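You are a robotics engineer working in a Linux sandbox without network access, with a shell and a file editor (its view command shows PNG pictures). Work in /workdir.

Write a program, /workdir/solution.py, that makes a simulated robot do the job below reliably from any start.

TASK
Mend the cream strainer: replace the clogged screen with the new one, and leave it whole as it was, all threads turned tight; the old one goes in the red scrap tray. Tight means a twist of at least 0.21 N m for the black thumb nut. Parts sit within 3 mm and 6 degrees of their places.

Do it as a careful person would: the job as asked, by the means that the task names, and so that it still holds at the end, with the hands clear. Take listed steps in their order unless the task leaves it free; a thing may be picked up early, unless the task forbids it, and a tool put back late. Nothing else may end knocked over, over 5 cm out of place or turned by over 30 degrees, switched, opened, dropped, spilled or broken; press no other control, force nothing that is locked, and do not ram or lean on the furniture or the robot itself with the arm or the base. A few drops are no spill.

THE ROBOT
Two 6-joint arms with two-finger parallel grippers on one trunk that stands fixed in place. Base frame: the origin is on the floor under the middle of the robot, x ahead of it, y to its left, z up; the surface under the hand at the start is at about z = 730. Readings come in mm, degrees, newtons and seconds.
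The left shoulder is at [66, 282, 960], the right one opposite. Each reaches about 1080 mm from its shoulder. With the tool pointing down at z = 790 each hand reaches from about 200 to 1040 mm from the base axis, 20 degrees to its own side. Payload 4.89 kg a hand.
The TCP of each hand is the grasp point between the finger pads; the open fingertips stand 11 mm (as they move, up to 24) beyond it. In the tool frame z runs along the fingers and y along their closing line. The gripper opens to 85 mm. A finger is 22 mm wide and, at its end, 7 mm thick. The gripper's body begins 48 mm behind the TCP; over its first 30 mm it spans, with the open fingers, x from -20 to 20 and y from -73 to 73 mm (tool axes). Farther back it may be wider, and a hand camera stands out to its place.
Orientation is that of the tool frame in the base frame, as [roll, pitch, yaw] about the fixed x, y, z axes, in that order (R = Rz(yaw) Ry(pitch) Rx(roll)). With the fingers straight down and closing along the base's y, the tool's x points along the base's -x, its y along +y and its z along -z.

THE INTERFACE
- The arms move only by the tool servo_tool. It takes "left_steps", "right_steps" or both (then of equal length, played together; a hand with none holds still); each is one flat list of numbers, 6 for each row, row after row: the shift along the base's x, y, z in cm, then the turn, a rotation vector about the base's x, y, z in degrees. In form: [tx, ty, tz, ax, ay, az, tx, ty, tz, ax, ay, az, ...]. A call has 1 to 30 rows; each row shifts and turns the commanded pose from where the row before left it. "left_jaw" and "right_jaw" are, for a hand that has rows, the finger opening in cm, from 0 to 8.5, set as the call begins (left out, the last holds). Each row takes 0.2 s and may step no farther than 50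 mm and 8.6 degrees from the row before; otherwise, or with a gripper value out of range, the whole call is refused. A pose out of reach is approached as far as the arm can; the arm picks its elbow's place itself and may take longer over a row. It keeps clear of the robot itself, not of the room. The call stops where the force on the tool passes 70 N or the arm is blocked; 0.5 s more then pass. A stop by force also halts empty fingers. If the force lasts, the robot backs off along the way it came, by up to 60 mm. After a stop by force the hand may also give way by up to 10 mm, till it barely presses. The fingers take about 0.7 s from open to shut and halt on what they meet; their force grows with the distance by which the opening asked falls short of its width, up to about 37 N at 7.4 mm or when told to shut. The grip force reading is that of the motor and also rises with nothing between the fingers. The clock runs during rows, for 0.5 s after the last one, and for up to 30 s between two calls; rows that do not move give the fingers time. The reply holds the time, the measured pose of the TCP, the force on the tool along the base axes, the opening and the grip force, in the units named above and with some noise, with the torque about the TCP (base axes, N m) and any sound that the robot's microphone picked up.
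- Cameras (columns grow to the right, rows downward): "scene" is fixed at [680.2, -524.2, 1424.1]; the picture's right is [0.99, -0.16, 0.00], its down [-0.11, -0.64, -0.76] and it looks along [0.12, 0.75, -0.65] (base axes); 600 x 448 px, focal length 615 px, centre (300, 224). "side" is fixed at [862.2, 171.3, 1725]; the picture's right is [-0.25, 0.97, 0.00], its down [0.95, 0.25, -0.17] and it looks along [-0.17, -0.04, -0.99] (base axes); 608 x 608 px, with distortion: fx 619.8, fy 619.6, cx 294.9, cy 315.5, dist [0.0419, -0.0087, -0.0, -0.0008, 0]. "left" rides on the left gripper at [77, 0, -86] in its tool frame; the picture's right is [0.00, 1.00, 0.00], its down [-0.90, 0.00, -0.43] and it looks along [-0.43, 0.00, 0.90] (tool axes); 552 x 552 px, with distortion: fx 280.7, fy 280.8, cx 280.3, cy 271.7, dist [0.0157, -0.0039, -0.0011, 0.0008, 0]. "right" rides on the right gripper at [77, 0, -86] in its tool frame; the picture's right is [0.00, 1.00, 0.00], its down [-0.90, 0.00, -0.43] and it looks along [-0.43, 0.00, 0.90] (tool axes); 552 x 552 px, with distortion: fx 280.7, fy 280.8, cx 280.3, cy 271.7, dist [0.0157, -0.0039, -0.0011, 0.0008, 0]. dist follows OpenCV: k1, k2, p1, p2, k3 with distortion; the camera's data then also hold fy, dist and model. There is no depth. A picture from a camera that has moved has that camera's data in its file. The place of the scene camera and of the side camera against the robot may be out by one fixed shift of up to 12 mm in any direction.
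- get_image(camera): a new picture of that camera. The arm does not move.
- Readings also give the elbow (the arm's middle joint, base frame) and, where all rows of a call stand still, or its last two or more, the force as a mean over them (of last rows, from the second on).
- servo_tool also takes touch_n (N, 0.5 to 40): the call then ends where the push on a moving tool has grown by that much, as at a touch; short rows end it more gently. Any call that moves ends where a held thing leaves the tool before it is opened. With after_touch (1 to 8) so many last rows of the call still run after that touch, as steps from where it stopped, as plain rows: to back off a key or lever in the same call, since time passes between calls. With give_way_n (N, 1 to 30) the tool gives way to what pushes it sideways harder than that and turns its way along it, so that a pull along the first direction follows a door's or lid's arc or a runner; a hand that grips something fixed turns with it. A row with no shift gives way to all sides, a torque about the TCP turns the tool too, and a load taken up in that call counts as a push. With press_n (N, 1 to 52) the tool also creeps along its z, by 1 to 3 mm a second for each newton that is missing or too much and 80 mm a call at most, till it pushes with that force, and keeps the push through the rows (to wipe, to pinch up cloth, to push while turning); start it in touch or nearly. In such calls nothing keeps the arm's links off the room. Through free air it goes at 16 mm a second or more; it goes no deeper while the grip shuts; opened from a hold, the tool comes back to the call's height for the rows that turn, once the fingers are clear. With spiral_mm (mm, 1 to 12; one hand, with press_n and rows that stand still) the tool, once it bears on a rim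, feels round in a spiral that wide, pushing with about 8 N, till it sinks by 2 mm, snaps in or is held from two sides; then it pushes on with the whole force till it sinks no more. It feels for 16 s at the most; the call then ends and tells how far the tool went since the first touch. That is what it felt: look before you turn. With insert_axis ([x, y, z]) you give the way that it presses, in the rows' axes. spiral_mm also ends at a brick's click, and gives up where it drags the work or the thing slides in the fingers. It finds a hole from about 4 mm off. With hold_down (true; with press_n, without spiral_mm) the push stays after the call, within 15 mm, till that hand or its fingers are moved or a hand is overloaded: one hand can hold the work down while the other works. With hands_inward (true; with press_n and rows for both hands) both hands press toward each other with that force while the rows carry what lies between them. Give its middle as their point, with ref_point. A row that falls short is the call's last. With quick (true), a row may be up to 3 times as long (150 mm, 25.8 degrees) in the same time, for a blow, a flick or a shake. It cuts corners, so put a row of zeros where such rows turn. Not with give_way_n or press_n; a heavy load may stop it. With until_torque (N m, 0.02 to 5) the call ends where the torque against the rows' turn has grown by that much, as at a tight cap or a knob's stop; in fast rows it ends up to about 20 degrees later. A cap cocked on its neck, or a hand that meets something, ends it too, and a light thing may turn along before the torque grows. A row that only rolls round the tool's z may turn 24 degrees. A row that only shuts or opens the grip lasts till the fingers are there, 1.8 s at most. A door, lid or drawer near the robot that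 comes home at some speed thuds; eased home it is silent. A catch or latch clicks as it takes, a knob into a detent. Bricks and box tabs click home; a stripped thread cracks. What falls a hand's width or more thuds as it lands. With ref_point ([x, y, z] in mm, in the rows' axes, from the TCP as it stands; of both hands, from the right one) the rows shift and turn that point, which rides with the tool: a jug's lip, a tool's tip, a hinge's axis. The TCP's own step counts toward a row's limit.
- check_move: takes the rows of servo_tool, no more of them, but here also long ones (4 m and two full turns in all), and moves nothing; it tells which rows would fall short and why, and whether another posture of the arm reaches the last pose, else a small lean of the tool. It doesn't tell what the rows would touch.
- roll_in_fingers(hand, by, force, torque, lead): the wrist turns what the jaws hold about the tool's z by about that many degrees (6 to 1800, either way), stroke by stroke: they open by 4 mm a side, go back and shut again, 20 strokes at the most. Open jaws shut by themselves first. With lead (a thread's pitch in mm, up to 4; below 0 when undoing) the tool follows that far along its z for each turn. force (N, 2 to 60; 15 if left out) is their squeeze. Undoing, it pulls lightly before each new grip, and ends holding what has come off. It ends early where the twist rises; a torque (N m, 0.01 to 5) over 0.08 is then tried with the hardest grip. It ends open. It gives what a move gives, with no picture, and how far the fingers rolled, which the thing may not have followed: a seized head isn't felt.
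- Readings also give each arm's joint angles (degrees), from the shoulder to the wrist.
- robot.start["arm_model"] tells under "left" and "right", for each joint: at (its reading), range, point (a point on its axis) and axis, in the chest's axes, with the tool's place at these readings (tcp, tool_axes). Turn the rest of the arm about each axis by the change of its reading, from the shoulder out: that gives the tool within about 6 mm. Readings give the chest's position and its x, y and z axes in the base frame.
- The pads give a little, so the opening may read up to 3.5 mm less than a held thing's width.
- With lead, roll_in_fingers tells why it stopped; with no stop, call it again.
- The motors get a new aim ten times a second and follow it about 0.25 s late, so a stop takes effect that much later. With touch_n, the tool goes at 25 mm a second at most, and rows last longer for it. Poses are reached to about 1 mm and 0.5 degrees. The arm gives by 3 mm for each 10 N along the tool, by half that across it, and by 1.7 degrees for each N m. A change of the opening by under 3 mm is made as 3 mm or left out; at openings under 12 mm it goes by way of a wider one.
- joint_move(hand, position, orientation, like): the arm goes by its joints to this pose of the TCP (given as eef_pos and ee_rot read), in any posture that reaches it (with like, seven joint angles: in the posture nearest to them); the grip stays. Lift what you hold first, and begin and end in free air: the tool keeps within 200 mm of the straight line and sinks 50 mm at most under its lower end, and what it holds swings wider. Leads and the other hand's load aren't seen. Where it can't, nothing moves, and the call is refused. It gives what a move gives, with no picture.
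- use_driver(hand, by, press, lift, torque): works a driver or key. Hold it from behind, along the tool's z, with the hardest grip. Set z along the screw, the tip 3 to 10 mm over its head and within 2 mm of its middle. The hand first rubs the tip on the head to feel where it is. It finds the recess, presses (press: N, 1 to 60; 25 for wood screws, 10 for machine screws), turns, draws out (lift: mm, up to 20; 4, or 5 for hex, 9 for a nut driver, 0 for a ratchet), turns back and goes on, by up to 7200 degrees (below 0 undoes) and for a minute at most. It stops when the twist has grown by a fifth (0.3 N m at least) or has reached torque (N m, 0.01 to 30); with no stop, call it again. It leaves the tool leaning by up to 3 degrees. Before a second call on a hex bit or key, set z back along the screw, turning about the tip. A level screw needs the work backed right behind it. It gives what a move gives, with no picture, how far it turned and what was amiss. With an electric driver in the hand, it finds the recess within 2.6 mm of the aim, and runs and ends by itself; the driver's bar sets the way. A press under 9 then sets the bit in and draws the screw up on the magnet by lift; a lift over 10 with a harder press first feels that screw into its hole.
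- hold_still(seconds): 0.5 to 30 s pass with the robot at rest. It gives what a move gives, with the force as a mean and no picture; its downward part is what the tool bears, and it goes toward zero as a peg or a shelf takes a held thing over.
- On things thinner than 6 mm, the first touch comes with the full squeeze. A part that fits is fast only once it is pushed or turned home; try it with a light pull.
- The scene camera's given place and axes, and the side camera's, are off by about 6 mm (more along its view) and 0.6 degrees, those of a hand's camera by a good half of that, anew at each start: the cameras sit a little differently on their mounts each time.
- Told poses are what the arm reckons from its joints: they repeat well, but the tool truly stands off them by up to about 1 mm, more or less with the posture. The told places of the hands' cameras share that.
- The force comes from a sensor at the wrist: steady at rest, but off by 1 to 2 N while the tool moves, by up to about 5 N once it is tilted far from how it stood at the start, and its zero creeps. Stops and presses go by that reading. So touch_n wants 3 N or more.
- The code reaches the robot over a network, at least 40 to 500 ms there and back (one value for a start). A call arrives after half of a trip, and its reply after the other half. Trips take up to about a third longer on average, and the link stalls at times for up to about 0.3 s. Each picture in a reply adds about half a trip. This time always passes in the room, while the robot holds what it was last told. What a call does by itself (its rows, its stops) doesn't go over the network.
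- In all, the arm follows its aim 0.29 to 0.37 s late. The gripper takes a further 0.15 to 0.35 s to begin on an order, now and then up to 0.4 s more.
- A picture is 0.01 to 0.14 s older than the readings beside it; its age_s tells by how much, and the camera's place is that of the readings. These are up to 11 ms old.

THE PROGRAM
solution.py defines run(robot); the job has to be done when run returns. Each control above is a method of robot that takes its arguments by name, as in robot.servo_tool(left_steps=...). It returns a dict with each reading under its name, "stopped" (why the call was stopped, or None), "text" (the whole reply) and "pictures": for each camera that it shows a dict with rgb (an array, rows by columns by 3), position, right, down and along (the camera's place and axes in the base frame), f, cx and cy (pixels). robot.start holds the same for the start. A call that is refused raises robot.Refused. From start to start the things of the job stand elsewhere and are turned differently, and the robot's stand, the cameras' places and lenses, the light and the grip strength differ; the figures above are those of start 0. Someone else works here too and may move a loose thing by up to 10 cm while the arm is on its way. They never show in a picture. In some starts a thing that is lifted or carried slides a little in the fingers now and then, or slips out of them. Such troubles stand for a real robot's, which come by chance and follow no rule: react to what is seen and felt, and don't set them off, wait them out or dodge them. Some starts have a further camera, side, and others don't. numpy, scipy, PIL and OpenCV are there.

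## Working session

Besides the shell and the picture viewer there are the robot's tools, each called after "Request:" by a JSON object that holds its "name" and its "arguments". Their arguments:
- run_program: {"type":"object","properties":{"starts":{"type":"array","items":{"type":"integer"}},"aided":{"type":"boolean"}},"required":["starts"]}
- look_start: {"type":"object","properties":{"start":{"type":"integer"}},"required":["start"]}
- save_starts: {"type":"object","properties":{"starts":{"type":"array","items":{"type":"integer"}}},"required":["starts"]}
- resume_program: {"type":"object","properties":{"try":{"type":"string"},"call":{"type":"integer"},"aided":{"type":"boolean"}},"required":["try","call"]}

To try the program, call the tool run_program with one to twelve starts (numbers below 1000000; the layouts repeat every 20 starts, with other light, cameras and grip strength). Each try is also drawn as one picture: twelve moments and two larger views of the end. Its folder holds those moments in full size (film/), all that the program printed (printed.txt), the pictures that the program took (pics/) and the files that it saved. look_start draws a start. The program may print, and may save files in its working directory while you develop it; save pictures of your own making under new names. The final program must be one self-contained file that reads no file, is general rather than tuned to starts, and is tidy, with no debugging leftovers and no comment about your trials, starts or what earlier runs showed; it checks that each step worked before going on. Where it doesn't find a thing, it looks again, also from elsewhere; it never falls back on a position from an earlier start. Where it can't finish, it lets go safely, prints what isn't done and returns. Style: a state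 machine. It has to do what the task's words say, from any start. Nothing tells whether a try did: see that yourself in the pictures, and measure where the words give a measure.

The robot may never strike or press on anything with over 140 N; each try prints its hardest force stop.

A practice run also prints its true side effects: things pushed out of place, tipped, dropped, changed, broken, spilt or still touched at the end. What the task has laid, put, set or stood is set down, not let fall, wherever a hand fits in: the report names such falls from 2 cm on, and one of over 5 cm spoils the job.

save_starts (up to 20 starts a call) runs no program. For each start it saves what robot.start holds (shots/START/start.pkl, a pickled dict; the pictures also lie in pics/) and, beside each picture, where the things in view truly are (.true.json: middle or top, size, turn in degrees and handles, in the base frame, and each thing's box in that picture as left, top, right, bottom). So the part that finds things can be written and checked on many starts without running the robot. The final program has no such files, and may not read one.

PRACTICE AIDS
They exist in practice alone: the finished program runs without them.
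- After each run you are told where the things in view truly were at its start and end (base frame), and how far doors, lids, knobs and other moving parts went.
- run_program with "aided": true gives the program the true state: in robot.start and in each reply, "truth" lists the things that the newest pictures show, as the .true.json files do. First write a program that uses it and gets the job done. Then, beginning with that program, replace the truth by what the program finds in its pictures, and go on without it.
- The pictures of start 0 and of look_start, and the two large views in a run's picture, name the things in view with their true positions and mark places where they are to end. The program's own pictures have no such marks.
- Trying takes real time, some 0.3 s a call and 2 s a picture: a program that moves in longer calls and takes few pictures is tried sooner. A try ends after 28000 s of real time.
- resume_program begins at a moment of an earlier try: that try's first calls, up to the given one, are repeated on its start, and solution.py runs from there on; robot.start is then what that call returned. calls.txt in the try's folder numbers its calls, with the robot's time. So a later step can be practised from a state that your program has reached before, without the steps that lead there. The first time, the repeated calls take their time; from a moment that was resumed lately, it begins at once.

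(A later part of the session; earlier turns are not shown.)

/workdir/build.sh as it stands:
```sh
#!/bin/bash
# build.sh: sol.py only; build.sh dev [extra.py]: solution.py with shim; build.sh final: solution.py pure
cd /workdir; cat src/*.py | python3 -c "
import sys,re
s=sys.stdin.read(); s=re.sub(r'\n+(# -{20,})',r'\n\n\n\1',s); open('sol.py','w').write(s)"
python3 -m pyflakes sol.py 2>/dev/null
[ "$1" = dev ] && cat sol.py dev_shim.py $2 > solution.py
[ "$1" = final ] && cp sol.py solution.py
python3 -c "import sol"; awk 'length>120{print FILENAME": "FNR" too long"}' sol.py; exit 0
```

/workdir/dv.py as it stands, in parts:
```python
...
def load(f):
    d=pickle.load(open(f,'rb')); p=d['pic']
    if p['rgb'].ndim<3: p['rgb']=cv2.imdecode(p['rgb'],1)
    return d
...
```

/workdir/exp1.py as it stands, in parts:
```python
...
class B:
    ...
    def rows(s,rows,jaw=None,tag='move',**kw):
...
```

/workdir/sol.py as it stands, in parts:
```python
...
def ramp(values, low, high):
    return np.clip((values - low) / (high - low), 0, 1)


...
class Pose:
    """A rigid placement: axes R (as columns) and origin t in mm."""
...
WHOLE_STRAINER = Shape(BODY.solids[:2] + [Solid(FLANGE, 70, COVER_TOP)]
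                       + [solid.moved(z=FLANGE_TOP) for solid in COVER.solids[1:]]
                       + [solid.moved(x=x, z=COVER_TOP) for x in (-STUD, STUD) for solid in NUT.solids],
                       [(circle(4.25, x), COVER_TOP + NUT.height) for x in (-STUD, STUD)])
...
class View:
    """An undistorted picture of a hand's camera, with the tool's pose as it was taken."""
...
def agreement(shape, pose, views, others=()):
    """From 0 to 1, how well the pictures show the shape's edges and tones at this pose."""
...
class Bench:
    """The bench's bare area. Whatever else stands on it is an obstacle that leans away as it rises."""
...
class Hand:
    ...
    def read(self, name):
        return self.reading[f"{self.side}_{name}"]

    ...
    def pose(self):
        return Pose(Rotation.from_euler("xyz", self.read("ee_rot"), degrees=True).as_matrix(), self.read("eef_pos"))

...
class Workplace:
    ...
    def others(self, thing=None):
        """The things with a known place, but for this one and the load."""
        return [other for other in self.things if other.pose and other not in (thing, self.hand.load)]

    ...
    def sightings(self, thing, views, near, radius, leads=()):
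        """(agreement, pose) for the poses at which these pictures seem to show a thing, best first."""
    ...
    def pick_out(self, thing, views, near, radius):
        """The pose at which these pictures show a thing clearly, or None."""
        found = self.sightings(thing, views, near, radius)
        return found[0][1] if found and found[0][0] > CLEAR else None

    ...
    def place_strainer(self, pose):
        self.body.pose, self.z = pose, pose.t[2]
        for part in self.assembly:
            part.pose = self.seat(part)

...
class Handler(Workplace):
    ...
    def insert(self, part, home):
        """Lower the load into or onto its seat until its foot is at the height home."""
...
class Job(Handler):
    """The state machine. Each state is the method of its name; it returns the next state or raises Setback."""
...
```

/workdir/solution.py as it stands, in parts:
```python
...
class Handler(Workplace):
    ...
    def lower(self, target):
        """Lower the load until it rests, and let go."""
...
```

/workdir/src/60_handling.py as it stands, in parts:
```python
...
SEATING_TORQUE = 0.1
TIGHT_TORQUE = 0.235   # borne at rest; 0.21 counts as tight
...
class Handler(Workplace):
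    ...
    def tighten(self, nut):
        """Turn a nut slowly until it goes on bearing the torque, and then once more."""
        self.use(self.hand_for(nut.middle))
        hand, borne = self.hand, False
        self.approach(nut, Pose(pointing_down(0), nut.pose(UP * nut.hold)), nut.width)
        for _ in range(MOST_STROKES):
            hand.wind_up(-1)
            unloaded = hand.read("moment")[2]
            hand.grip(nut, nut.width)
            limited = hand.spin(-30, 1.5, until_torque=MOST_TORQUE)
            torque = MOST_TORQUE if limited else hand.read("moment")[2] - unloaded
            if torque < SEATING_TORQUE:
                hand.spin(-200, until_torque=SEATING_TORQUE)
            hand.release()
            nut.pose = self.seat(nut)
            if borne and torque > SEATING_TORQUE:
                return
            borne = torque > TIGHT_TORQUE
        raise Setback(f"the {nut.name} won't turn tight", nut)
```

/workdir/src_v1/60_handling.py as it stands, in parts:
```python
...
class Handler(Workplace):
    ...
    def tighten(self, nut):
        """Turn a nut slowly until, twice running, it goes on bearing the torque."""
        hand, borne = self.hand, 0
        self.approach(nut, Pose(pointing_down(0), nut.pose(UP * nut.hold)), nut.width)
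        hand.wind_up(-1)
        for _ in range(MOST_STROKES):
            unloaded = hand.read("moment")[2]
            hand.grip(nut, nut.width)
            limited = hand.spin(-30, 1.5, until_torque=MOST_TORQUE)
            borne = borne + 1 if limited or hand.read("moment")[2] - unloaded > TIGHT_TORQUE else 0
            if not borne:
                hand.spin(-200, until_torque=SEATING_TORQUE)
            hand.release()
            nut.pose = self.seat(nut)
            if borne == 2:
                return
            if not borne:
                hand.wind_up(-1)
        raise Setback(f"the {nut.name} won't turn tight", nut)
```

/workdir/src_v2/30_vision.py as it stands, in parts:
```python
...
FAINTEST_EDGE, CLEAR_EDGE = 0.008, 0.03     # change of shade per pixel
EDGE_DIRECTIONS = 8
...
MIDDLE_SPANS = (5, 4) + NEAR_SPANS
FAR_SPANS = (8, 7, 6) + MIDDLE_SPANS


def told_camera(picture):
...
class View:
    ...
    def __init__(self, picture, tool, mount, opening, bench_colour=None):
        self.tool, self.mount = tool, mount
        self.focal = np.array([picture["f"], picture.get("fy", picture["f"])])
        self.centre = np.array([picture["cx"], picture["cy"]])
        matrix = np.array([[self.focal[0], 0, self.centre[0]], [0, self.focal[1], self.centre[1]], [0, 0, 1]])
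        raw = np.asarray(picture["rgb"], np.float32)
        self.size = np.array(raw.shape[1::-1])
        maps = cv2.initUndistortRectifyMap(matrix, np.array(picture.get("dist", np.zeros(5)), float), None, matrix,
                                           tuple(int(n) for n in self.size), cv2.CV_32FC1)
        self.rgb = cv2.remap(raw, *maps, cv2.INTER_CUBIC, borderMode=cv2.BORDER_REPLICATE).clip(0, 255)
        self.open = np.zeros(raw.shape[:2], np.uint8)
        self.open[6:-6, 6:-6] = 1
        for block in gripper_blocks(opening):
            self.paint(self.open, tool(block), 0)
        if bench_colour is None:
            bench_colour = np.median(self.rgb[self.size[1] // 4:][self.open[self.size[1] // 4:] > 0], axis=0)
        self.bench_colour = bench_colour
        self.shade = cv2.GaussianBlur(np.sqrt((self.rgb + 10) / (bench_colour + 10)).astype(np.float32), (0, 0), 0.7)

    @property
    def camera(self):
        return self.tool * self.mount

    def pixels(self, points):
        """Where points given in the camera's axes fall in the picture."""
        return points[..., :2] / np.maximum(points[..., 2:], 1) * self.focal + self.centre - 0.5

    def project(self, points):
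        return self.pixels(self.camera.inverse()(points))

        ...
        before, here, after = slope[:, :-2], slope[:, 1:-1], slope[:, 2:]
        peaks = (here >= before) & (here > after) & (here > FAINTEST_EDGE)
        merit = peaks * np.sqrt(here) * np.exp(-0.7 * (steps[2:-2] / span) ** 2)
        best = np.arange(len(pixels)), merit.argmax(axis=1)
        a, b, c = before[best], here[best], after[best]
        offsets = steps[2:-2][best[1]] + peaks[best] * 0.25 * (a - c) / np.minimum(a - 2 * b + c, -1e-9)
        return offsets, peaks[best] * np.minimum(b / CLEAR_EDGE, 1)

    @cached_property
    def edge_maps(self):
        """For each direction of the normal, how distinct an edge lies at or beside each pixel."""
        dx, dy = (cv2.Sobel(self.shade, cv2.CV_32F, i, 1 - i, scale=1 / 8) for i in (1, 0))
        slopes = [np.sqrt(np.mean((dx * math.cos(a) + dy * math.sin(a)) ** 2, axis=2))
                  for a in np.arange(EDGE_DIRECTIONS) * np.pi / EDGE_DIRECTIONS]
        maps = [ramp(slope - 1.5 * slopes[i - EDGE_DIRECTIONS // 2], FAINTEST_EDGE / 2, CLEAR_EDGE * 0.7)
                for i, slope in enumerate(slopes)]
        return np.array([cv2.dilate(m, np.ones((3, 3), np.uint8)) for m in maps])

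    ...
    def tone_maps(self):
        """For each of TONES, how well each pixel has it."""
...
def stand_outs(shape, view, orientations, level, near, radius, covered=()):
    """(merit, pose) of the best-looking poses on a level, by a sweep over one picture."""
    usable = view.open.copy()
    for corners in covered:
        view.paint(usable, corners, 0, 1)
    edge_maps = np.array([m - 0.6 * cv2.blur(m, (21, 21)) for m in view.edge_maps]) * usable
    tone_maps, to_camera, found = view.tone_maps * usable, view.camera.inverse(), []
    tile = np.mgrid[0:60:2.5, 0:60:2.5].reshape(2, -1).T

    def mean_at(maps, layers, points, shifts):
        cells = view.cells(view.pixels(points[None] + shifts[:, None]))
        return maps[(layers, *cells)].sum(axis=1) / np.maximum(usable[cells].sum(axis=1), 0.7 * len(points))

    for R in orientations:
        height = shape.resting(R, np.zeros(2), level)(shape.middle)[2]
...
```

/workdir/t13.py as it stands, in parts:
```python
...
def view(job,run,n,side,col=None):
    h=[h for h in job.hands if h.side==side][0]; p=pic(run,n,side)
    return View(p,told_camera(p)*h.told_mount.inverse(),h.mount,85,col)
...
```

View /workdir/runs/021_start139/film.png

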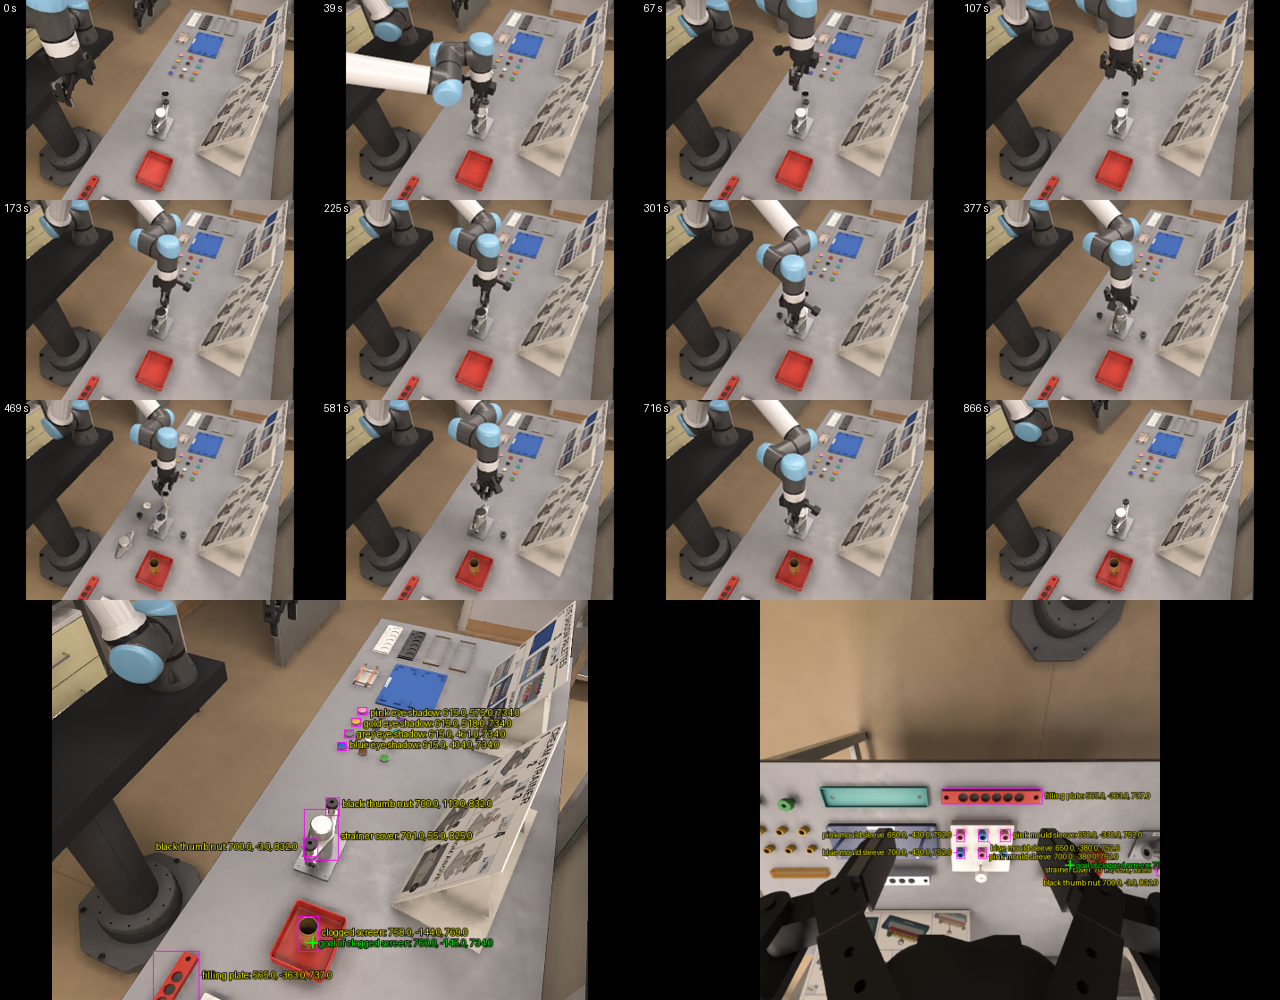

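```bash
cd /workdir && cp solution.py final_021.py && cat > x4.py <<'E'
import numpy as np
from scipy.spatial.transform import Rotation as Ro
def run(robot):
    S={'r':robot.hold_still(seconds=0.5)}
    def play(rows,**k):
        for i in range(0,len(rows),30):
            S['r']=robot.servo_tool(left_steps=(np.array(rows[i:i+30],float)*(.1,.1,.1,1,1,1)).ravel().tolist(),**k)
        return S['r']
    def go(p,step=20,**k):
        for _ in range(2):
            r=S['r']; d=np.array(p)-r['left_eef_pos']
            w=(Ro.from_matrix(np.diag([-1.,1,-1]))*Ro.from_euler('xyz',r['left_ee_rot'],degrees=True).inv()).as_rotvec(degrees=True)
            n=int(max(np.linalg.norm(d)/step,np.linalg.norm(w)/6))+1
            play([np.r_[d,w]/n]*n+[np.zeros(6)],**k)
    def yaw(y):
        t=robot.get_image(camera='left')['truth']; t=t['things'] if isinstance(t,dict) else t
        t=[a for a in t if a['name']=='black thumb nut' and abs(a['centre'][1]-y)<10]
        return t[0]['yaw'] if t else None
    def snd(r): return [l for l in r['text'].split('\n') if 'sound' in l.lower() or 'heard' in l.lower() or 'crack' in l.lower()] or ''
    for y in (-3,113):
        go((700,y,960),left_jaw=3.9); go((700,y,854),8)
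        print('nut',y,'Mz0',S['r']['left_moment'][2],'yaw',yaw(y))
        for k in range(2):
            play([np.zeros(6)],left_jaw=1.6); out=[]
            for i in range(8):
                r=play([(0,0,0,0,0,-1.5)]*2); out.append(f"{r['left_moment'][2]}@{yaw(y)}{snd(r)}")
            print(' ',*out)
            play([np.zeros(6)],left_jaw=3.9); play([(0,0,0,0,0,8)]*3)
        if y==113:
            for tq in (0.8,1.2,2.5):
                r=robot.roll_in_fingers(hand='left',by=200,force=60,torque=tq,lead=1.25); S['r']=r
                print('roll',tq,yaw(y),r['stopped'],snd(r),[l for l in r['text'].split('\n') if 'roll' in l.lower() or 'twist' in l.lower()])
        go((700,y,960),8)
E
cp x4.py solution.py
```

```text
(no output)
```

Request:
{"name": "resume_program", "arguments": {"try": "021_start139", "call": 390, "aided": true}}

```text
start 139: the program ran to its end; ended at 1019 s after 97 calls; force stops 0; side effects: none; picture: runs/022_start139/film.png
truly, at the start (base frame, mm): new screen middle [666.0, 193.0, 765.0], turned -49.0 degrees; strainer cover middle [700.0, 55.0, 825.0], turned -90.0 degrees; black thumb nut middle [700.0, 113.0, 832.0], turned -90.0 degrees; black thumb nut middle [700.0, -3.0, 832.0], turned -90.0 degrees; scrap top [760.0, -145.0, 734.0], turned -90.0 degrees; pink mould sleeve middle [650.0, -330.0, 752.0], turned -90.0 degrees; blue eye shadow middle [615.0, 404.0, 734.0], turned -90.0 degrees; filling plate middle [565.0, -363.0, 737.0], turned -90.0 degrees; blue mould sleeve middle [700.0, -330.0, 752.0], turned -90.0 degrees; red scrap tray middle [760.0, -145.0, 745.0], turned -90.0 degrees; blue mould sleeve middle [650.0, -380.0, 752.0], turned -90.0 degrees; brown eye shadow middle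 [677.0, 404.0, 734.0], turned -90.0 degrees; grey eye shadow middle [615.0, 461.0, 734.0], turned -90.0 degrees; dial thermometer middle [749.0, -381.0, 763.0], turned -90.0 degrees; pink mould sleeve middle [700.0, -380.0, 752.0], turned -90.0 degrees
truly, at the end (base frame, mm): new screen middle [701.0, 55.0, 787.0], turned -108.0 degrees; strainer cover middle [701.0, 55.0, 825.0], turned -90.0 degrees; black thumb nut middle [700.0, 113.0, 832.0], turned -24.0 degrees; black thumb nut middle [700.0, -3.0, 832.0], turned 172.0 degrees; clogged screen middle [758.0, -144.0, 769.0], turned -110.0 degrees; scrap top [760.0, -145.0, 734.0], turned -90.0 degrees; filling plate middle [565.0, -363.0, 737.0], turned -90.0 degrees; cream strainer leaflet middle [1010.0, 185.0, 863.0], turned -100.0 degrees; red scrap tray middle [760.0, -145.0, 745.0], turned -90.0 degrees; pink mould sleeve middle [650.0, -430.0, 752.0], turned -90.0 degrees; blue mould sleeve middle [650.0, -380.0, 752.0], turned -90.0 degrees; pink mould sleeve middle [650.0, -330.0, 752.0], turned -90.0 degrees; brown eye shadow middle [677.0, 404.0, 734.0], turned -90.0 degrees; green eye shadow middle [739.0, 404.0, 734.0], turned -90.0 degrees; blue mould sleeve middle [700.0, -430.0, 752.0], turned -90.0 degrees; pink mould sleeve middle [700.0, -380.0, 752.0], turned -90.0 degrees
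nut -3 Mz0 0.0 yaw 174.0
  0.46@174.0 0.38@174.0 0.34@174.0 0.3@174.0 0.24@174.0 0.18@173.0 0.29@173.0 0.51@173.0
  0.47@173.0 0.39@173.0 0.35@172.0 0.3@172.0 0.27@172.0 0.19@172.0 0.27@172.0 0.41@172.0
nut 113 Mz0 -0.01 yaw -17.0
  0.42@-17.0 0.46@-18.0 0.55@-18.0 0.52@-18.0 0.48@-19.0 0.41@-19.0 0.38@-19.0 0.31@-19.0
  0.28@-19.0 0.4@-19.0 0.57@-20.0 0.53@-20.0 0.46@-20.0 0.42@-21.0 0.33@-21.0 0.3@-21.0
roll 0.8 -22.0 None  ['fingers rolled: 200.0']
roll 1.2 -23.0 None  ['fingers rolled: 200.0']
roll 2.5 -24.0 None  ['fingers rolled: 200.0']
```

```bash
cd /workdir && ./build.sh final && cmp solution.py final_021.py && cmp solution.py runs/021_start139/solution.py && echo restored
```

```text
restored
```

Request:
{"name": "run_program", "arguments": {"starts": [240,241,242,243,244,245,246,247,248,249,250,251]}}

```text
start 240: the program did not end by itself; ended at 109 s after 41 calls; force stops 0; side effects: none; picture: runs/023_start240/film.png
truly, at the start (base frame, mm): new screen middle [797.0, 216.0, 765.0], turned -70.0 degrees; strainer cover middle [750.0, 105.0, 825.0], turned -90.0 degrees; black thumb nut middle [750.0, 163.0, 832.0], turned -90.0 degrees; black thumb nut middle [750.0, 47.0, 832.0], turned -90.0 degrees; scrap top [815.0, -17.0, 734.0], turned 4.0 degrees; pink mould sleeve middle [700.0, -280.0, 752.0], turned -90.0 degrees; filling plate middle [615.0, -313.0, 737.0], turned -90.0 degrees; blue mould sleeve middle [750.0, -280.0, 752.0], turned -90.0 degrees; blue mould sleeve middle [700.0, -330.0, 752.0], turned -90.0 degrees; blue eye shadow middle [665.0, 454.0, 734.0], turned -90.0 degrees; pink mould sleeve middle [750.0, -330.0, 752.0], turned -90.0 degrees; dial thermometer middle [799.0, -331.0,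 763.0], turned -90.0 degrees; pink mould sleeve middle [700.0, -380.0, 752.0], turned -90.0 degrees; sleeve rack middle [750.0, -330.0, 741.0], turned -90.0 degrees; grey eye shadow middle [665.0, 511.0, 734.0], turned -90.0 degrees; brown eye shadow middle [727.0, 454.0, 734.0], turned -90.0 degrees
truly, at the end (base frame, mm): new screen middle [797.0, 216.0, 765.0], turned -70.0 degrees; strainer cover middle [750.0, 105.0, 825.0], turned -90.0 degrees; black thumb nut middle [750.0, 163.0, 832.0], turned -90.0 degrees; black thumb nut middle [750.0, 47.0, 832.0], turned -90.0 degrees; scrap top [815.0, -17.0, 734.0], turned 4.0 degrees; red scrap tray middle [815.0, -17.0, 745.0], turned 4.0 degrees; filling plate middle [615.0, -313.0, 737.0], turned -90.0 degrees; drip pan middle [618.0, -565.0, 735.0], turned -90.0 degrees; pink mould sleeve middle [700.0, -380.0, 752.0], turned -90.0 degrees; cream strainer leaflet middle [1091.0, 208.0, 863.0], turned -82.0 degrees; pink mould sleeve middle [700.0, -280.0, 752.0], turned -90.0 degrees; blue mould sleeve middle [750.0, -380.0, 752.0], turned -90.0 degrees; sleeve rack middle [750.0, -330.0, 741.0], turned -90.0 degrees; dial thermometer middle [799.0, -331.0, 763.0], turned -90.0 degrees

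start 241: the simulator could not run this start; take another

start 242: the program ran to its end; ended at 976 s after 378 calls; force stops 0; side effects: none; picture: runs/023_start242/film.png
truly, at the start (base frame, mm): new screen middle [600.0, 32.0, 765.0], turned 19.0 degrees; strainer cover middle [750.0, -45.0, 825.0], turned -90.0 degrees; black thumb nut middle [750.0, 13.0, 832.0], turned -90.0 degrees; black thumb nut middle [750.0, -103.0, 832.0], turned -90.0 degrees; scrap top [698.0, -173.0, 734.0], turned -24.0 degrees; blue eye shadow middle [665.0, 304.0, 734.0], turned -90.0 degrees; brown eye shadow middle [727.0, 304.0, 734.0], turned -90.0 degrees; grey eye shadow middle [665.0, 361.0, 734.0], turned -90.0 degrees; cream eye shadow middle [727.0, 361.0, 734.0], turned -90.0 degrees; green eye shadow middle [789.0, 304.0, 734.0], turned -90.0 degrees; gold eye shadow middle [665.0, 418.0, 734.0], turned -90.0 degrees; orange eye shadow middle [789.0, 361.0, 734.0], turned -90.0 degrees; black eye shadow middle [727.0, 418.0, 734.0], turned -90.0 degrees; teal eye shadow middle [789.0, 418.0, 734.0], turned -90.0 degrees; pink eye shadow middle [665.0, 475.0, 734.0], turned -90.0 degrees; red eye shadow middle [727.0, 475.0, 734.0], turned -90.0 degrees
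truly, at the end (base frame, mm): new screen middle [750.0, -46.0, 787.0], turned 90.0 degrees; strainer cover middle [750.0, -46.0, 825.0], turned -90.0 degrees; black thumb nut middle [750.0, 13.0, 832.0], turned -97.0 degrees; black thumb nut middle [750.0, -103.0, 832.0], turned 74.0 degrees; clogged screen middle [697.0, -173.0, 769.0], turned -90.0 degrees; scrap top [698.0, -173.0, 734.0], turned -24.0 degrees; filling plate middle [615.0, -463.0, 737.0], turned -90.0 degrees; gold eye shadow middle [665.0, 418.0, 734.0], turned -90.0 degrees; pink eye shadow middle [665.0, 475.0, 734.0], turned -90.0 degrees; pink mould sleeve middle [700.0, -430.0, 752.0], turned -90.0 degrees; grey eye shadow middle [665.0, 361.0, 734.0], turned -90.0 degrees; blue mould sleeve middle [700.0, -480.0, 752.0], turned -90.0 degrees; blue eye shadow middle [665.0, 304.0, 734.0], turned -90.0 degrees; pink mould sleeve middle [700.0, -530.0, 752.0], turned -90.0 degrees; black eye shadow middle [727.0, 418.0, 734.0], turned -90.0 degrees; blue mould sleeve middle [750.0, -430.0, 752.0], turned -90.0 degrees
The strainer is mended, and the clogged screen is in the scrap tray.

start 243: the simulator could not run this start; take another

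start 244: the simulator could not run this start; take another

start 245: the simulator could not run this start; take another

start 246: the program ran to its end; ended at 993 s after 400 calls; force stops 0; side effects: none; picture: runs/023_start246/film.png
truly, at the start (base frame, mm): new screen middle [651.0, -87.0, 765.0], turned 119.0 degrees; strainer cover middle [700.0, 55.0, 825.0], turned -90.0 degrees; black thumb nut middle [700.0, 113.0, 832.0], turned -90.0 degrees; black thumb nut middle [700.0, -3.0, 832.0], turned -90.0 degrees; scrap top [760.0, -145.0, 734.0], turned -90.0 degrees; pink mould sleeve middle [650.0, -330.0, 752.0], turned -90.0 degrees; blue mould sleeve middle [700.0, -330.0, 752.0], turned -90.0 degrees; dial thermometer middle [749.0, -381.0, 763.0], turned -90.0 degrees; blue mould sleeve middle [650.0, -380.0, 752.0], turned -90.0 degrees; red scrap tray middle [760.0, -145.0, 745.0], turned -90.0 degrees; pink mould sleeve middle [700.0, -380.0, 752.0], turned -90.0 degrees; brown eye shadow middle [677.0, 404.0, 734.0], turned -90.0 degrees; filling plate middle [565.0, -363.0, 737.0], turned -90.0 degrees; blue eye shadow middle [615.0, 404.0, 734.0], turned -90.0 degrees; green eye shadow middle [739.0, 404.0, 734.0], turned -90.0 degrees; sleeve rack middle [700.0, -380.0, 741.0], turned -90.0 degrees
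truly, at the end (base frame, mm): new screen middle [701.0, 55.0, 787.0], turned 76.0 degrees; strainer cover middle [701.0, 55.0, 825.0], turned -90.0 degrees; black thumb nut middle [700.0, 113.0, 832.0], turned -17.0 degrees; black thumb nut middle [700.0, -3.0, 832.0], turned 178.0 degrees; clogged screen middle [760.0, -144.0, 769.0], turned -110.0 degrees; scrap top [760.0, -145.0, 734.0], turned -90.0 degrees; filling plate middle [565.0, -363.0, 737.0], turned -90.0 degrees; blue eye shadow middle [615.0, 404.0, 734.0], turned -90.0 degrees; pink mould sleeve middle [650.0, -430.0, 752.0], turned -90.0 degrees; grey eye shadow middle [615.0, 461.0, 734.0], turned -90.0 degrees; blue mould sleeve middle [650.0, -380.0, 752.0], turned -90.0 degrees; pink mould sleeve middle [650.0, -330.0, 752.0], turned -90.0 degrees; gold eye shadow middle [615.0, 518.0, 734.0], turned -90.0 degrees; blue mould sleeve middle [700.0, -430.0, 752.0], turned -90.0 degrees; pink mould sleeve middle [700.0, -380.0, 752.0], turned -90.0 degrees; brown eye shadow middle [677.0, 404.0, 734.0], turned -90.0 degrees
The strainer is mended, and the clogged screen is in the scrap tray.

start 247: the program ran to its end; ended at 1202 s after 402 calls; force stops 0; side effects: none; picture: runs/023_start247/film.png
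truly, at the start (base frame, mm): new screen middle [810.0, -49.0, 765.0], turned 131.0 degrees; strainer cover middle [700.0, 5.0, 825.0], turned -90.0 degrees; black thumb nut middle [700.0, 63.0, 832.0], turned -90.0 degrees; black thumb nut middle [700.0, -53.0, 832.0], turned -90.0 degrees; scrap top [760.0, -195.0, 734.0], turned -90.0 degrees; pink mould sleeve middle [650.0, -380.0, 752.0], turned -90.0 degrees; filling plate middle [565.0, -413.0, 737.0], turned -90.0 degrees; blue mould sleeve middle [650.0, -430.0, 752.0], turned -90.0 degrees; blue mould sleeve middle [700.0, -380.0, 752.0], turned -90.0 degrees; dial thermometer middle [749.0, -431.0, 763.0], turned -90.0 degrees; pink mould sleeve middle [650.0, -480.0, 752.0], turned -90.0 degrees; pink mould sleeve middle [700.0, -430.0, 752.0], turned -90.0 degrees; sleeve rack middle [700.0, -430.0, 741.0], turned -90.0 degrees; blue mould sleeve middle [700.0, -480.0, 752.0], turned -90.0 degrees; blue eye shadow middle [615.0, 354.0, 734.0], turned -90.0 degrees; brown eye shadow middle [677.0, 354.0, 734.0], turned -90.0 degrees
truly, at the end (base frame, mm): new screen middle [700.0, 5.0, 787.0], turned -152.0 degrees; strainer cover middle [700.0, 5.0, 825.0], turned -90.0 degrees; black thumb nut middle [700.0, 63.0, 832.0], turned 90.0 degrees; black thumb nut middle [700.0, -53.0, 832.0], turned 83.0 degrees; clogged screen middle [759.0, -193.0, 769.0], turned -110.0 degrees; scrap top [760.0, -195.0, 734.0], turned -90.0 degrees; filling plate middle [565.0, -413.0, 737.0], turned -90.0 degrees; blue mould sleeve middle [650.0, -430.0, 752.0], turned -90.0 degrees; grey eye shadow middle [615.0, 411.0, 734.0], turned -90.0 degrees; pink mould sleeve middle [650.0, -380.0, 752.0], turned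 -90.0 degrees; gold eye shadow middle [615.0, 468.0, 734.0], turned -90.0 degrees; pink mould sleeve middle [650.0, -480.0, 752.0], turned -90.0 degrees; blue eye shadow middle [615.0, 354.0, 734.0], turned -90.0 degrees; pink eye shadow middle [615.0, 525.0, 734.0], turned -90.0 degrees; pink mould sleeve middle [700.0, -430.0, 752.0], turned -90.0 degrees; blue mould sleeve middle [700.0, -380.0, 752.0], turned -90.0 degrees
Setback in 'fit the cover': the cover isn't where it was
The strainer is mended, and the clogged screen is in the scrap tray.

start 248: the simulator could not run this start; take another

start 249: the program ran to its end; ended at 994 s after 384 calls; force stops 0; side effects: none; picture: runs/023_start249/film.png
truly, at the start (base frame, mm): new screen middle [741.0, 193.0, 765.0], turned -169.0 degrees; strainer cover middle [650.0, 5.0, 825.0], turned -90.0 degrees; black thumb nut middle [650.0, 63.0, 832.0], turned -90.0 degrees; black thumb nut middle [650.0, -53.0, 832.0], turned -90.0 degrees; scrap top [630.0, -151.0, 734.0], turned -153.0 degrees; red scrap tray middle [630.0, -151.0, 745.0], turned -153.0 degrees; pink mould sleeve middle [600.0, -380.0, 752.0], turned -90.0 degrees; brown eye shadow middle [627.0, 354.0, 734.0], turned -90.0 degrees; blue mould sleeve middle [650.0, -380.0, 752.0], turned -90.0 degrees; blue eye shadow middle [565.0, 354.0, 734.0], turned -90.0 degrees; green eye shadow middle [689.0, 354.0, 734.0], turned -90.0 degrees; filling plate middle [515.0, -413.0, 737.0], turned -90.0 degrees; blue mould sleeve middle [600.0, -430.0, 752.0], turned -90.0 degrees; cream eye shadow middle [627.0, 411.0, 734.0], turned -90.0 degrees; grey eye shadow middle [565.0, 411.0, 734.0], turned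 -90.0 degrees; orange eye shadow middle [689.0, 411.0, 734.0], turned -90.0 degrees
truly, at the end (base frame, mm): new screen middle [650.0, 5.0, 787.0], turned -105.0 degrees; strainer cover middle [650.0, 4.0, 825.0], turned -90.0 degrees; black thumb nut middle [650.0, 63.0, 832.0], turned -97.0 degrees; black thumb nut middle [650.0, -53.0, 832.0], turned 108.0 degrees; clogged screen middle [627.0, -150.0, 769.0], turned -90.0 degrees; scrap top [630.0, -151.0, 734.0], turned -153.0 degrees; filling plate middle [515.0, -413.0, 737.0], turned -90.0 degrees; blue mould sleeve middle [600.0, -430.0, 752.0], turned -90.0 degrees; pink mould sleeve middle [600.0, -380.0, 752.0], turned -90.0 degrees; grey eye shadow middle [565.0, 411.0, 734.0], turned -90.0 degrees; pink mould sleeve middle [600.0, -480.0, 752.0], turned -90.0 degrees; blue eye shadow middle [565.0, 354.0, 734.0], turned -90.0 degrees; pink mould sleeve middle [650.0, -430.0, 752.0], turned -90.0 degrees; cream eye shadow middle [627.0, 411.0, 734.0], turned -90.0 degrees; dial thermometer middle [699.0, -431.0, 763.0], turned -90.0 degrees; brown eye shadow middle [627.0, 354.0, 734.0], turned -90.0 degrees
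The strainer is mended, and the clogged screen is in the scrap tray.

start 250: the program ran to its end; ended at 1218 s after 395 calls; force stops 0; side effects: none; picture: runs/023_start250/film.png
truly, at the start (base frame, mm): new screen middle [769.0, -17.0, 765.0], turned -140.0 degrees; strainer cover middle [650.0, 5.0, 825.0], turned -90.0 degrees; black thumb nut middle [650.0, 63.0, 832.0], turned -90.0 degrees; black thumb nut middle [650.0, -53.0, 832.0], turned -90.0 degrees; scrap top [710.0, -195.0, 734.0], turned -90.0 degrees; blue eye shadow middle [565.0, 354.0, 734.0], turned -90.0 degrees; red scrap tray middle [710.0, -195.0, 745.0], turned -90.0 degrees; brown eye shadow middle [627.0, 354.0, 734.0], turned -90.0 degrees; pink mould sleeve middle [600.0, -380.0, 752.0], turned -90.0 degrees; blue mould sleeve middle [650.0, -380.0, 752.0], turned -90.0 degrees; dial thermometer middle [699.0, -431.0, 763.0], turned -90.0 degrees; grey eye shadow middle [565.0, 411.0, 734.0], turned -90.0 degrees; green eye shadow middle [689.0, 354.0, 734.0], turned -90.0 degrees; blue mould sleeve middle [600.0, -430.0, 752.0], turned -90.0 degrees; pink mould sleeve middle [650.0, -430.0, 752.0], turned -90.0 degrees; cream eye shadow middle [627.0, 411.0, 734.0], turned -90.0 degrees
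truly, at the end (base frame, mm): new screen middle [651.0, 5.0, 787.0], turned 159.0 degrees; strainer cover middle [650.0, 5.0, 825.0], turned -90.0 degrees; black thumb nut middle [650.0, 63.0, 832.0], turned -22.0 degrees; black thumb nut middle [650.0, -53.0, 832.0], turned 170.0 degrees; clogged screen middle [709.0, -196.0, 769.0], turned -110.0 degrees; scrap top [710.0, -195.0, 734.0], turned -90.0 degrees; filling plate middle [515.0, -413.0, 737.0], turned -90.0 degrees; blue mould sleeve middle [600.0, -430.0, 752.0], turned -90.0 degrees; pink mould sleeve middle [600.0, -380.0, 752.0], turned -90.0 degrees; grey eye shadow middle [565.0, 411.0, 734.0], turned -90.0 degrees; pink mould sleeve middle [600.0, -480.0, 752.0], turned -90.0 degrees; gold eye shadow middle [565.0, 468.0, 734.0], turned -90.0 degrees; blue eye shadow middle [565.0, 354.0, 734.0], turned -90.0 degrees; pink eye shadow middle [565.0, 525.0, 734.0], turned -90.0 degrees; pink mould sleeve middle [650.0, -430.0, 752.0], turned -90.0 degrees; blue mould sleeve middle [650.0, -380.0, 752.0], turned -90.0 degrees
The strainer is mended, and the clogged screen is in the scrap tray.

start 251: the simulator could not run this start; take another
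```

```bash
cd /workdir; ls -la runs/023_start240 runs/023_start240/pics | head -60; echo ---; cat runs/023_start240/printed.txt; echo ---; tail -12 runs/023_start240/calls.txt; echo ---; ls -d runs/023*; for d in 241 243 244 245 248 251; do ls -la runs/023_start$d 2>/dev/null | head; done; echo ---; free -m; nproc; df -h /workdir /tmp; du -sh runs; cat /sys/fs/cgroup/memory.max /sys/fs/cgroup/memory.peak /sys/fs/cgroup/memory.events 2>/dev/null; dmesg 2>/dev/null | tail -5; ps aux --sort=-rss | head -5 | cut -c1-160
```

```text
runs/023_start240:
total 1328
drwxr-xr-x  4 agent agent    4096 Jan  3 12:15 .
drwxr-xr-x 56 agent agent    4096 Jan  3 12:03 ..
-rw-r--r--  1 agent agent     836 Jan  1  1970 calls.txt
drwxr-xr-x  2 agent agent    4096 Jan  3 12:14 film
-rw-r--r--  1 agent agent 1257986 Jan  1  1970 film.png
drwxr-xr-x  2 agent agent    4096 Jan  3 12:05 pics
-rw-r--r--  1 agent agent       0 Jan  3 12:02 printed.txt
-rw-r--r--  1 agent agent   74258 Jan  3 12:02 solution.py

runs/023_start240/pics:
total 7740
drwxr-xr-x 2 agent agent   4096 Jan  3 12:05 .
drwxr-xr-x 4 agent agent   4096 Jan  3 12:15 ..
-rw-r--r-- 1 agent agent    274 Jan  1  1970 000_left.json
-rw-r--r-- 1 agent agent 334919 Jan  1  1970 000_left.png
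-rw-r--r-- 1 agent agent    275 Jan  1  1970 000_right.json
-rw-r--r-- 1 agent agent 405344 Jan  1  1970 000_right.png
-rw-r--r-- 1 agent agent    195 Jan  1  1970 000_scene.json
-rw-r--r-- 1 agent agent 372180 Jan  1  1970 000_scene.png
-rw-r--r-- 1 agent agent    271 Jan  1  1970 000_side.json
-rw-r--r-- 1 agent agent 435929 Jan  1  1970 000_side.png
-rw-r--r-- 1 agent agent    273 Jan  1  1970 003_right.json
-rw-r--r-- 1 agent agent 402737 Jan  1  1970 003_right.png
-rw-r--r-- 1 agent agent    272 Jan  1  1970 006_right.json
-rw-r--r-- 1 agent agent 406992 Jan  1  1970 006_right.png
-rw-r--r-- 1 agent agent    274 Jan  1  1970 009_right.json
-rw-r--r-- 1 agent agent 409793 Jan  1  1970 009_right.png
-rw-r--r-- 1 agent agent    271 Jan  1  1970 011_right.json
-rw-r--r-- 1 agent agent 401833 Jan  1  1970 011_right.png
-rw-r--r-- 1 agent agent    271 Jan  1  1970 014_right.json
-rw-r--r-- 1 agent agent 412622 Jan  1  1970 014_right.png
-rw-r--r-- 1 agent agent    272 Jan  1  1970 016_right.json
-rw-r--r-- 1 agent agent 398041 Jan  1  1970 016_right.png
-rw-r--r-- 1 agent agent    272 Jan  1  1970 019_right.json
-rw-r--r-- 1 agent agent 396199 Jan  1  1970 019_right.png
-rw-r--r-- 1 agent agent    274 Jan  1  1970 021_right.json
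-rw-r--r-- 1 agent agent 397335 Jan  1  1970 021_right.png
-rw-r--r-- 1 agent agent    277 Jan  1  1970 032_left.json
-rw-r--r-- 1 agent agent 342641 Jan  1  1970 032_left.png
-rw-r--r-- 1 agent agent    273 Jan  1  1970 035_left.json
-rw-r--r-- 1 agent agent 331285 Jan  1  1970 035_left.png
-rw-r--r-- 1 agent agent    271 Jan  1  1970 037_left.json
-rw-r--r-- 1 agent agent 350168 Jan  1  1970 037_left.png
-rw-r--r-- 1 agent agent    273 Jan  1  1970 040_left.json
-rw-r--r-- 1 agent agent 329012 Jan  1  1970 040_left.png
-rw-r--r-- 1 agent agent    272 Jan  1  1970 042_left.json
-rw-r--r-- 1 agent agent 323290 Jan  1  1970 042_left.png
-rw-r--r-- 1 agent agent    272 Jan  1  1970 045_left.json
-rw-r--r-- 1 agent agent 323106 Jan  1  1970 045_left.png
-rw-r--r-- 1 agent agent    272 Jan  1  1970 048_left.json
-rw-r--r-- 1 agent agent 342515 Jan  1  1970 048_left.png
-rw-r--r-- 1 agent agent    271 Jan  1  1970 050_left.json
-rw-r--r-- 1 agent agent 329153 Jan  1  1970 050_left.png
-rw-r--r-- 1 agent agent    273 Jan  1  1970 053_left.json
-rw-r--r-- 1 agent agent 345966 Jan  1  1970 053_left.png
---
---
30 75.5 s servo_tool
31 75.6 s get_image
32 79.0 s servo_tool
33 79.0 s get_image
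34 82.4 s servo_tool
35 82.5 s get_image
36 101.8 s servo_tool
37 101.8 s get_image
38 105.2 s servo_tool
39 105.3 s get_image
40 108.7 s servo_tool
41 108.8 s get_image
---
runs/023_start240
runs/023_start241
runs/023_start242
runs/023_start243
runs/023_start244
runs/023_start245
runs/023_start246
runs/023_start247
runs/023_start248
runs/023_start249
runs/023_start250
runs/023_start251
total 92
drwxr-xr-x  4 agent agent  4096 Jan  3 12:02 .
drwxr-xr-x 56 agent agent  4096 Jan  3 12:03 ..
drwxr-xr-x  2 agent agent  4096 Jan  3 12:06 .link
drwxr-xr-x  2 agent agent  4096 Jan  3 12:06 pics
-rw-r--r--  1 agent agent     0 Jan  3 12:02 printed.txt
-rw-r--r--  1 agent agent 74258 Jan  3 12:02 solution.py
total 92
drwxr-xr-x  4 agent agent  4096 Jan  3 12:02 .
drwxr-xr-x 56 agent agent  4096 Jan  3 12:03 ..
drwxr-xr-x  2 agent agent  4096 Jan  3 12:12 .link
drwxr-xr-x  2 agent agent  4096 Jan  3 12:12 pics
-rw-r--r--  1 agent agent     0 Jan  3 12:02 printed.txt
-rw-r--r--  1 agent agent 74258 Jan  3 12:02 solution.py
total 92
drwxr-xr-x  4 agent agent  4096 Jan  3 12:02 .
drwxr-xr-x 56 agent agent  4096 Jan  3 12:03 ..
drwxr-xr-x  2 agent agent  4096 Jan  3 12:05 .link
drwxr-xr-x  2 agent agent  4096 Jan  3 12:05 pics
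-rw-r--r--  1 agent agent     0 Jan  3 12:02 printed.txt
-rw-r--r--  1 agent agent 74258 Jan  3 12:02 solution.py
total 92
drwxr-xr-x  4 agent agent  4096 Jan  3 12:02 .
drwxr-xr-x 56 agent agent  4096 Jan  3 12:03 ..
drwxr-xr-x  2 agent agent  4096 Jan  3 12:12 .link
drwxr-xr-x  2 agent agent  4096 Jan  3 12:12 pics
-rw-r--r--  1 agent agent     0 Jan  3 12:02 printed.txt
-rw-r--r--  1 agent agent 74258 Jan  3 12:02 solution.py
total 92
drwxr-xr-x  4 agent agent  4096 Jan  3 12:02 .
drwxr-xr-x 56 agent agent  4096 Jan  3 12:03 ..
drwxr-xr-x  2 agent agent  4096 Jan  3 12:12 .link
drwxr-xr-x  2 agent agent  4096 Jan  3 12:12 pics
-rw-r--r--  1 agent agent     0 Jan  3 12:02 printed.txt
-rw-r--r--  1 agent agent 74258 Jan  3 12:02 solution.py
total 92
drwxr-xr-x  4 agent agent  4096 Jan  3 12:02 .
drwxr-xr-x 56 agent agent  4096 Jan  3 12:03 ..
drwxr-xr-x  2 agent agent  4096 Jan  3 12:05 .link
drwxr-xr-x  2 agent agent  4096 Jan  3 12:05 pics
-rw-r--r--  1 agent agent     0 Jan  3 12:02 printed.txt
-rw-r--r--  1 agent agent 74258 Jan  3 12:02 solution.py
---
               total        used        free      shared  buff/cache   available
Mem:            3984         287        3775          13          92        3697
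Swap:              0           0           0
2
Filesystem      Size  Used Avail Use% Mounted on
/dev/vda        252G  3.5G   78G   5% /
/dev/vda        252G  3.5G   78G   5% /
2.0G	runs
USER       PID %CPU %MEM    VSZ   RSS TTY      STAT START   TIME COMMAND
root         1  0.3  0.3  65888 13700 ?        S<Ll Jan02   3:30 /process_api --firecracker-init --addr 0.0.0.0:2024 --max-ws-buffer-size 32768 --block-local-co
agent    19305  0.0  0.1   7112  4220 ?        R    12:53   0:00 ps aux --sort=-rss
agent      450  0.0  0.0   6468  3672 ?        Ss   Jan02   0:00 bash /dev/fd/3
```

```bash
cd /workdir && cmp solution.py final_021.py && echo same; for s in 242 246 247 249 250; do echo $s; sed -n '36,48p' runs/023_start$s/calls.txt | tr '\n' ';'; echo; done; echo 139; sed -n '36,48p' runs/021_start139/calls.txt | tr '\n' ';'
```

```text
same
242
36 157.0 s get_image;37 160.7 s servo_tool;38 161.0 s get_image;39 164.8 s servo_tool;40 165.1 s get_image;41 197.4 s servo_tool;42 197.7 s get_image;43 201.5 s servo_tool;44 201.8 s get_image;45 205.5 s servo_tool;46 205.8 s get_image;47 212.9 s servo_tool;48 214.4 s servo_tool;
246
36 146.2 s get_image;37 149.9 s servo_tool;38 150.1 s get_image;39 153.8 s servo_tool;40 154.1 s get_image;41 186.1 s servo_tool;42 186.4 s get_image;43 190.1 s servo_tool;44 190.4 s get_image;45 194.0 s servo_tool;46 194.3 s get_image;47 200.9 s servo_tool;48 202.3 s servo_tool;
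247
36 196.9 s get_image;37 201.0 s servo_tool;38 201.6 s get_image;39 205.9 s servo_tool;40 206.6 s get_image;41 240.5 s servo_tool;42 244.7 s servo_tool;43 248.1 s get_image;44 252.1 s servo_tool;45 252.6 s get_image;46 256.7 s servo_tool;47 257.2 s get_image;48 265.5 s servo_tool;
249
36 147.9 s get_image;37 151.7 s servo_tool;38 152.0 s get_image;39 155.8 s servo_tool;40 156.2 s get_image;41 188.6 s servo_tool;42 189.0 s get_image;43 192.8 s servo_tool;44 193.1 s get_image;45 196.9 s servo_tool;46 197.3 s get_image;47 207.1 s servo_tool;48 208.6 s servo_tool;
250
36 202.2 s get_image;37 206.5 s servo_tool;38 207.1 s get_image;39 211.4 s servo_tool;40 212.1 s get_image;41 244.6 s servo_tool;42 245.4 s get_image;43 249.8 s servo_tool;44 250.5 s get_image;45 254.7 s servo_tool;46 255.5 s get_image;47 262.6 s servo_tool;48 264.3 s servo_tool;
139
36 100.3 s get_image;37 103.8 s servo_tool;38 103.9 s get_image;39 107.3 s servo_tool;40 107.4 s get_image;41 139.4 s servo_tool;42 139.5 s get_image;43 143.0 s servo_tool;44 143.1 s get_image;45 146.5 s servo_tool;46 146.6 s get_image;47 153.2 s servo_tool;48 154.4 s servo_tool;
```

```bash
cd /workdir; cat > t20.py <<'E'
import resource,time,pickle,sys
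def rss(tag): print(tag, resource.getrusage(resource.RUSAGE_SELF).ru_maxrss//1024,'MB', round(time.process_time(),1),'s cpu')
from dv import *
rss('imports')
class R: Refused=KeyError
run='020_start9'
r=R(); r.start=pickle.load(open('shots/9/start.pkl','rb')); job=Job(r)
H={h.side:h for h in job.hands}
L=lambda k: load(f'runs/{run}/v{k:03d}.pkl')
for h,k in ((H['right'],8),(H['left'],14)): h.mount=Pose(*L(k)['mount']) if L(k)['hand']==h.side else Pose(*L(7)['mount'])
def V(k):
    d=L(k); return View(d['pic'],Pose(*d['tool']),H[d['hand']].mount,d['opening'],d['colour'])
job.place_strainer(Pose(*L(14)['things']['strainer']))
a=[V(k) for k in range(2,8)]; print(round(agreement(WHOLE_STRAINER,job.body.pose,a),4))
b=[V(k) for k in range(8,14)]; print(round(agreement(WHOLE_STRAINER,job.body.pose,b),4))
job.survey_views=b+a; rss('survey')
job.bench=Bench(job.survey_views,job.body.pose,job.others()); rss('bench')
job.tray.pose=job.pick_out(job.tray,job.survey_views[:3],job.body.middle,350); print(job.tray.pose.t.round(2)); rss('tray')
f=job.sightings(job.new_screen,[V(k) for k in (14,15,16)],job.body.middle,320); print([(round(s,3),p.t.round(1).tolist()) for s,p in f[:2]]); rss('screen')
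f=job.sightings(job.new_screen,[V(k) for k in (17,18,19)],f[0][1].t,30,[f[0][1]]); print([(round(s,3),p.t.round(1).tolist()) for s,p in f[:2]]); rss('close')
E
python3 t20.py
```

```text
imports 79 MB 0.8 s cpu
0.6896
0.861
survey 401 MB 2.8 s cpu
bench 401 MB 3.0 s cpu
[ 627.04 -150.97  729.97]
tray 413 MB 21.7 s cpu
[(np.float64(0.641), [742.3, 192.2, 730.0]), (np.float64(0.564), [881.0, 156.3, 749.3])]
screen 495 MB 50.7 s cpu
[(np.float64(0.84), [741.1, 192.5, 730.0]), (np.float64(0.834), [741.1, 192.5, 730.0])]
close 497 MB 54.4 s cpu
```

```bash
cd /workdir && python3 - <<'E'
p='src/30_vision.py'; s=open(p).read()
s=s.replace('''FAR_SPANS = (8, 7, 6) + MIDDLE_SPANS
''','''FAR_SPANS = (8, 7, 6) + MIDDLE_SPANS
MAPPED_VIEWS = 3                            # edge and tone maps are large, so only those of the latest views are kept
''')
s=s.replace("        self.rgb = cv2.remap(","        rgb = cv2.remap(")
s=s.replace("np.median(self.rgb[","np.median(rgb[").replace("np.sqrt((self.rgb + 10)","np.sqrt((rgb + 10)")
s=s.replace("    @cached_property\n    def edge_maps","    @property\n    @lru_cache(MAPPED_VIEWS)\n    def edge_maps")
s=s.replace("    @cached_property\n    def tone_maps","    @property\n    @lru_cache(MAPPED_VIEWS)\n    def tone_maps")
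s=s.replace('''    edge_maps = np.array([m - 0.6 * cv2.blur(m, (21, 21)) for m in view.edge_maps]) * usable
''','''    edge_maps = np.array([(m - 0.6 * cv2.blur(m, (21, 21))) * usable for m in view.edge_maps])
''')
open(p,'w').write(s)
E
grep -n "\.rgb" src/*.py; ./build.sh; python3 t20.py; python3 - <<'E'
import sys; sys.path.insert(0,'/workdir')
from dv import *
d=load('/workdir/runs/020_start9/v005.pkl'); v=View(d['pic'],Pose(*d['tool']),Pose(*d['mount']),d['opening'],d['colour'])
print(v.shade.dtype,v.edge_maps.dtype,v.tone_maps.dtype)
E
```

```text
imports 79 MB 0.5 s cpu
0.6896
0.861
survey 240 MB 2.1 s cpu
bench 241 MB 2.4 s cpu
[ 627.04 -150.97  729.97]
tray 253 MB 17.9 s cpu
[(np.float64(0.641), [742.3, 192.2, 730.0]), (np.float64(0.564), [881.0, 156.3, 749.3])]
screen 264 MB 44.9 s cpu
[(np.float64(0.84), [741.1, 192.5, 730.0]), (np.float64(0.834), [741.1, 192.5, 730.0])]
close 274 MB 48.0 s cpu
float32 float32 float32
```

```bash
cd /workdir && python3 - <<'E'
p='src/30_vision.py'; s=open(p).read()
old='''        maps = [ramp(slope - 1.5 * slopes[i - EDGE_DIRECTIONS // 2], FAINTEST_EDGE / 2, CLEAR_EDGE * 0.7)
                for i, slope in enumerate(slopes)]
'''
new='''        maps = (ramp(slope - 1.5 * slopes[i - EDGE_DIRECTIONS // 2], FAINTEST_EDGE / 2, CLEAR_EDGE * 0.7)
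                for i, slope in enumerate(slopes))
'''
assert old in s
open(p,'w').write(s.replace(old,new))
p='src/60_handling.py'; s=open(p).read()
s=s.replace("hand, borne = self.hand, False","hand, borne = self.hand, 0")
old='''            if borne and torque > SEATING_TORQUE:
                return
            borne = torque > TIGHT_TORQUE
'''
new='''            if borne > TIGHT_TORQUE and torque > SEATING_TORQUE:
                print(f"The {nut.name} is tight: it bore {max(borne, torque):.2f} N m.")
                return
            borne = torque
'''
assert old in s
open(p,'w').write(s.replace(old,new))
E
./build.sh final; python3 t20.py | tail -3; awk '{t=$2; if (t-p>25) print $1, p, t; p=t}' runs/023_start247/calls.txt
```

```text
screen 254 MB 49.3 s cpu
[(np.float64(0.84), [741.1, 192.5, 730.0]), (np.float64(0.834), [741.1, 192.5, 730.0])]
close 263 MB 52.8 s cpu
30 94.3 124.7
31 124.7 158.4
35 164.3 196.4
41 206.6 240.5
241 739.0 771.1
```

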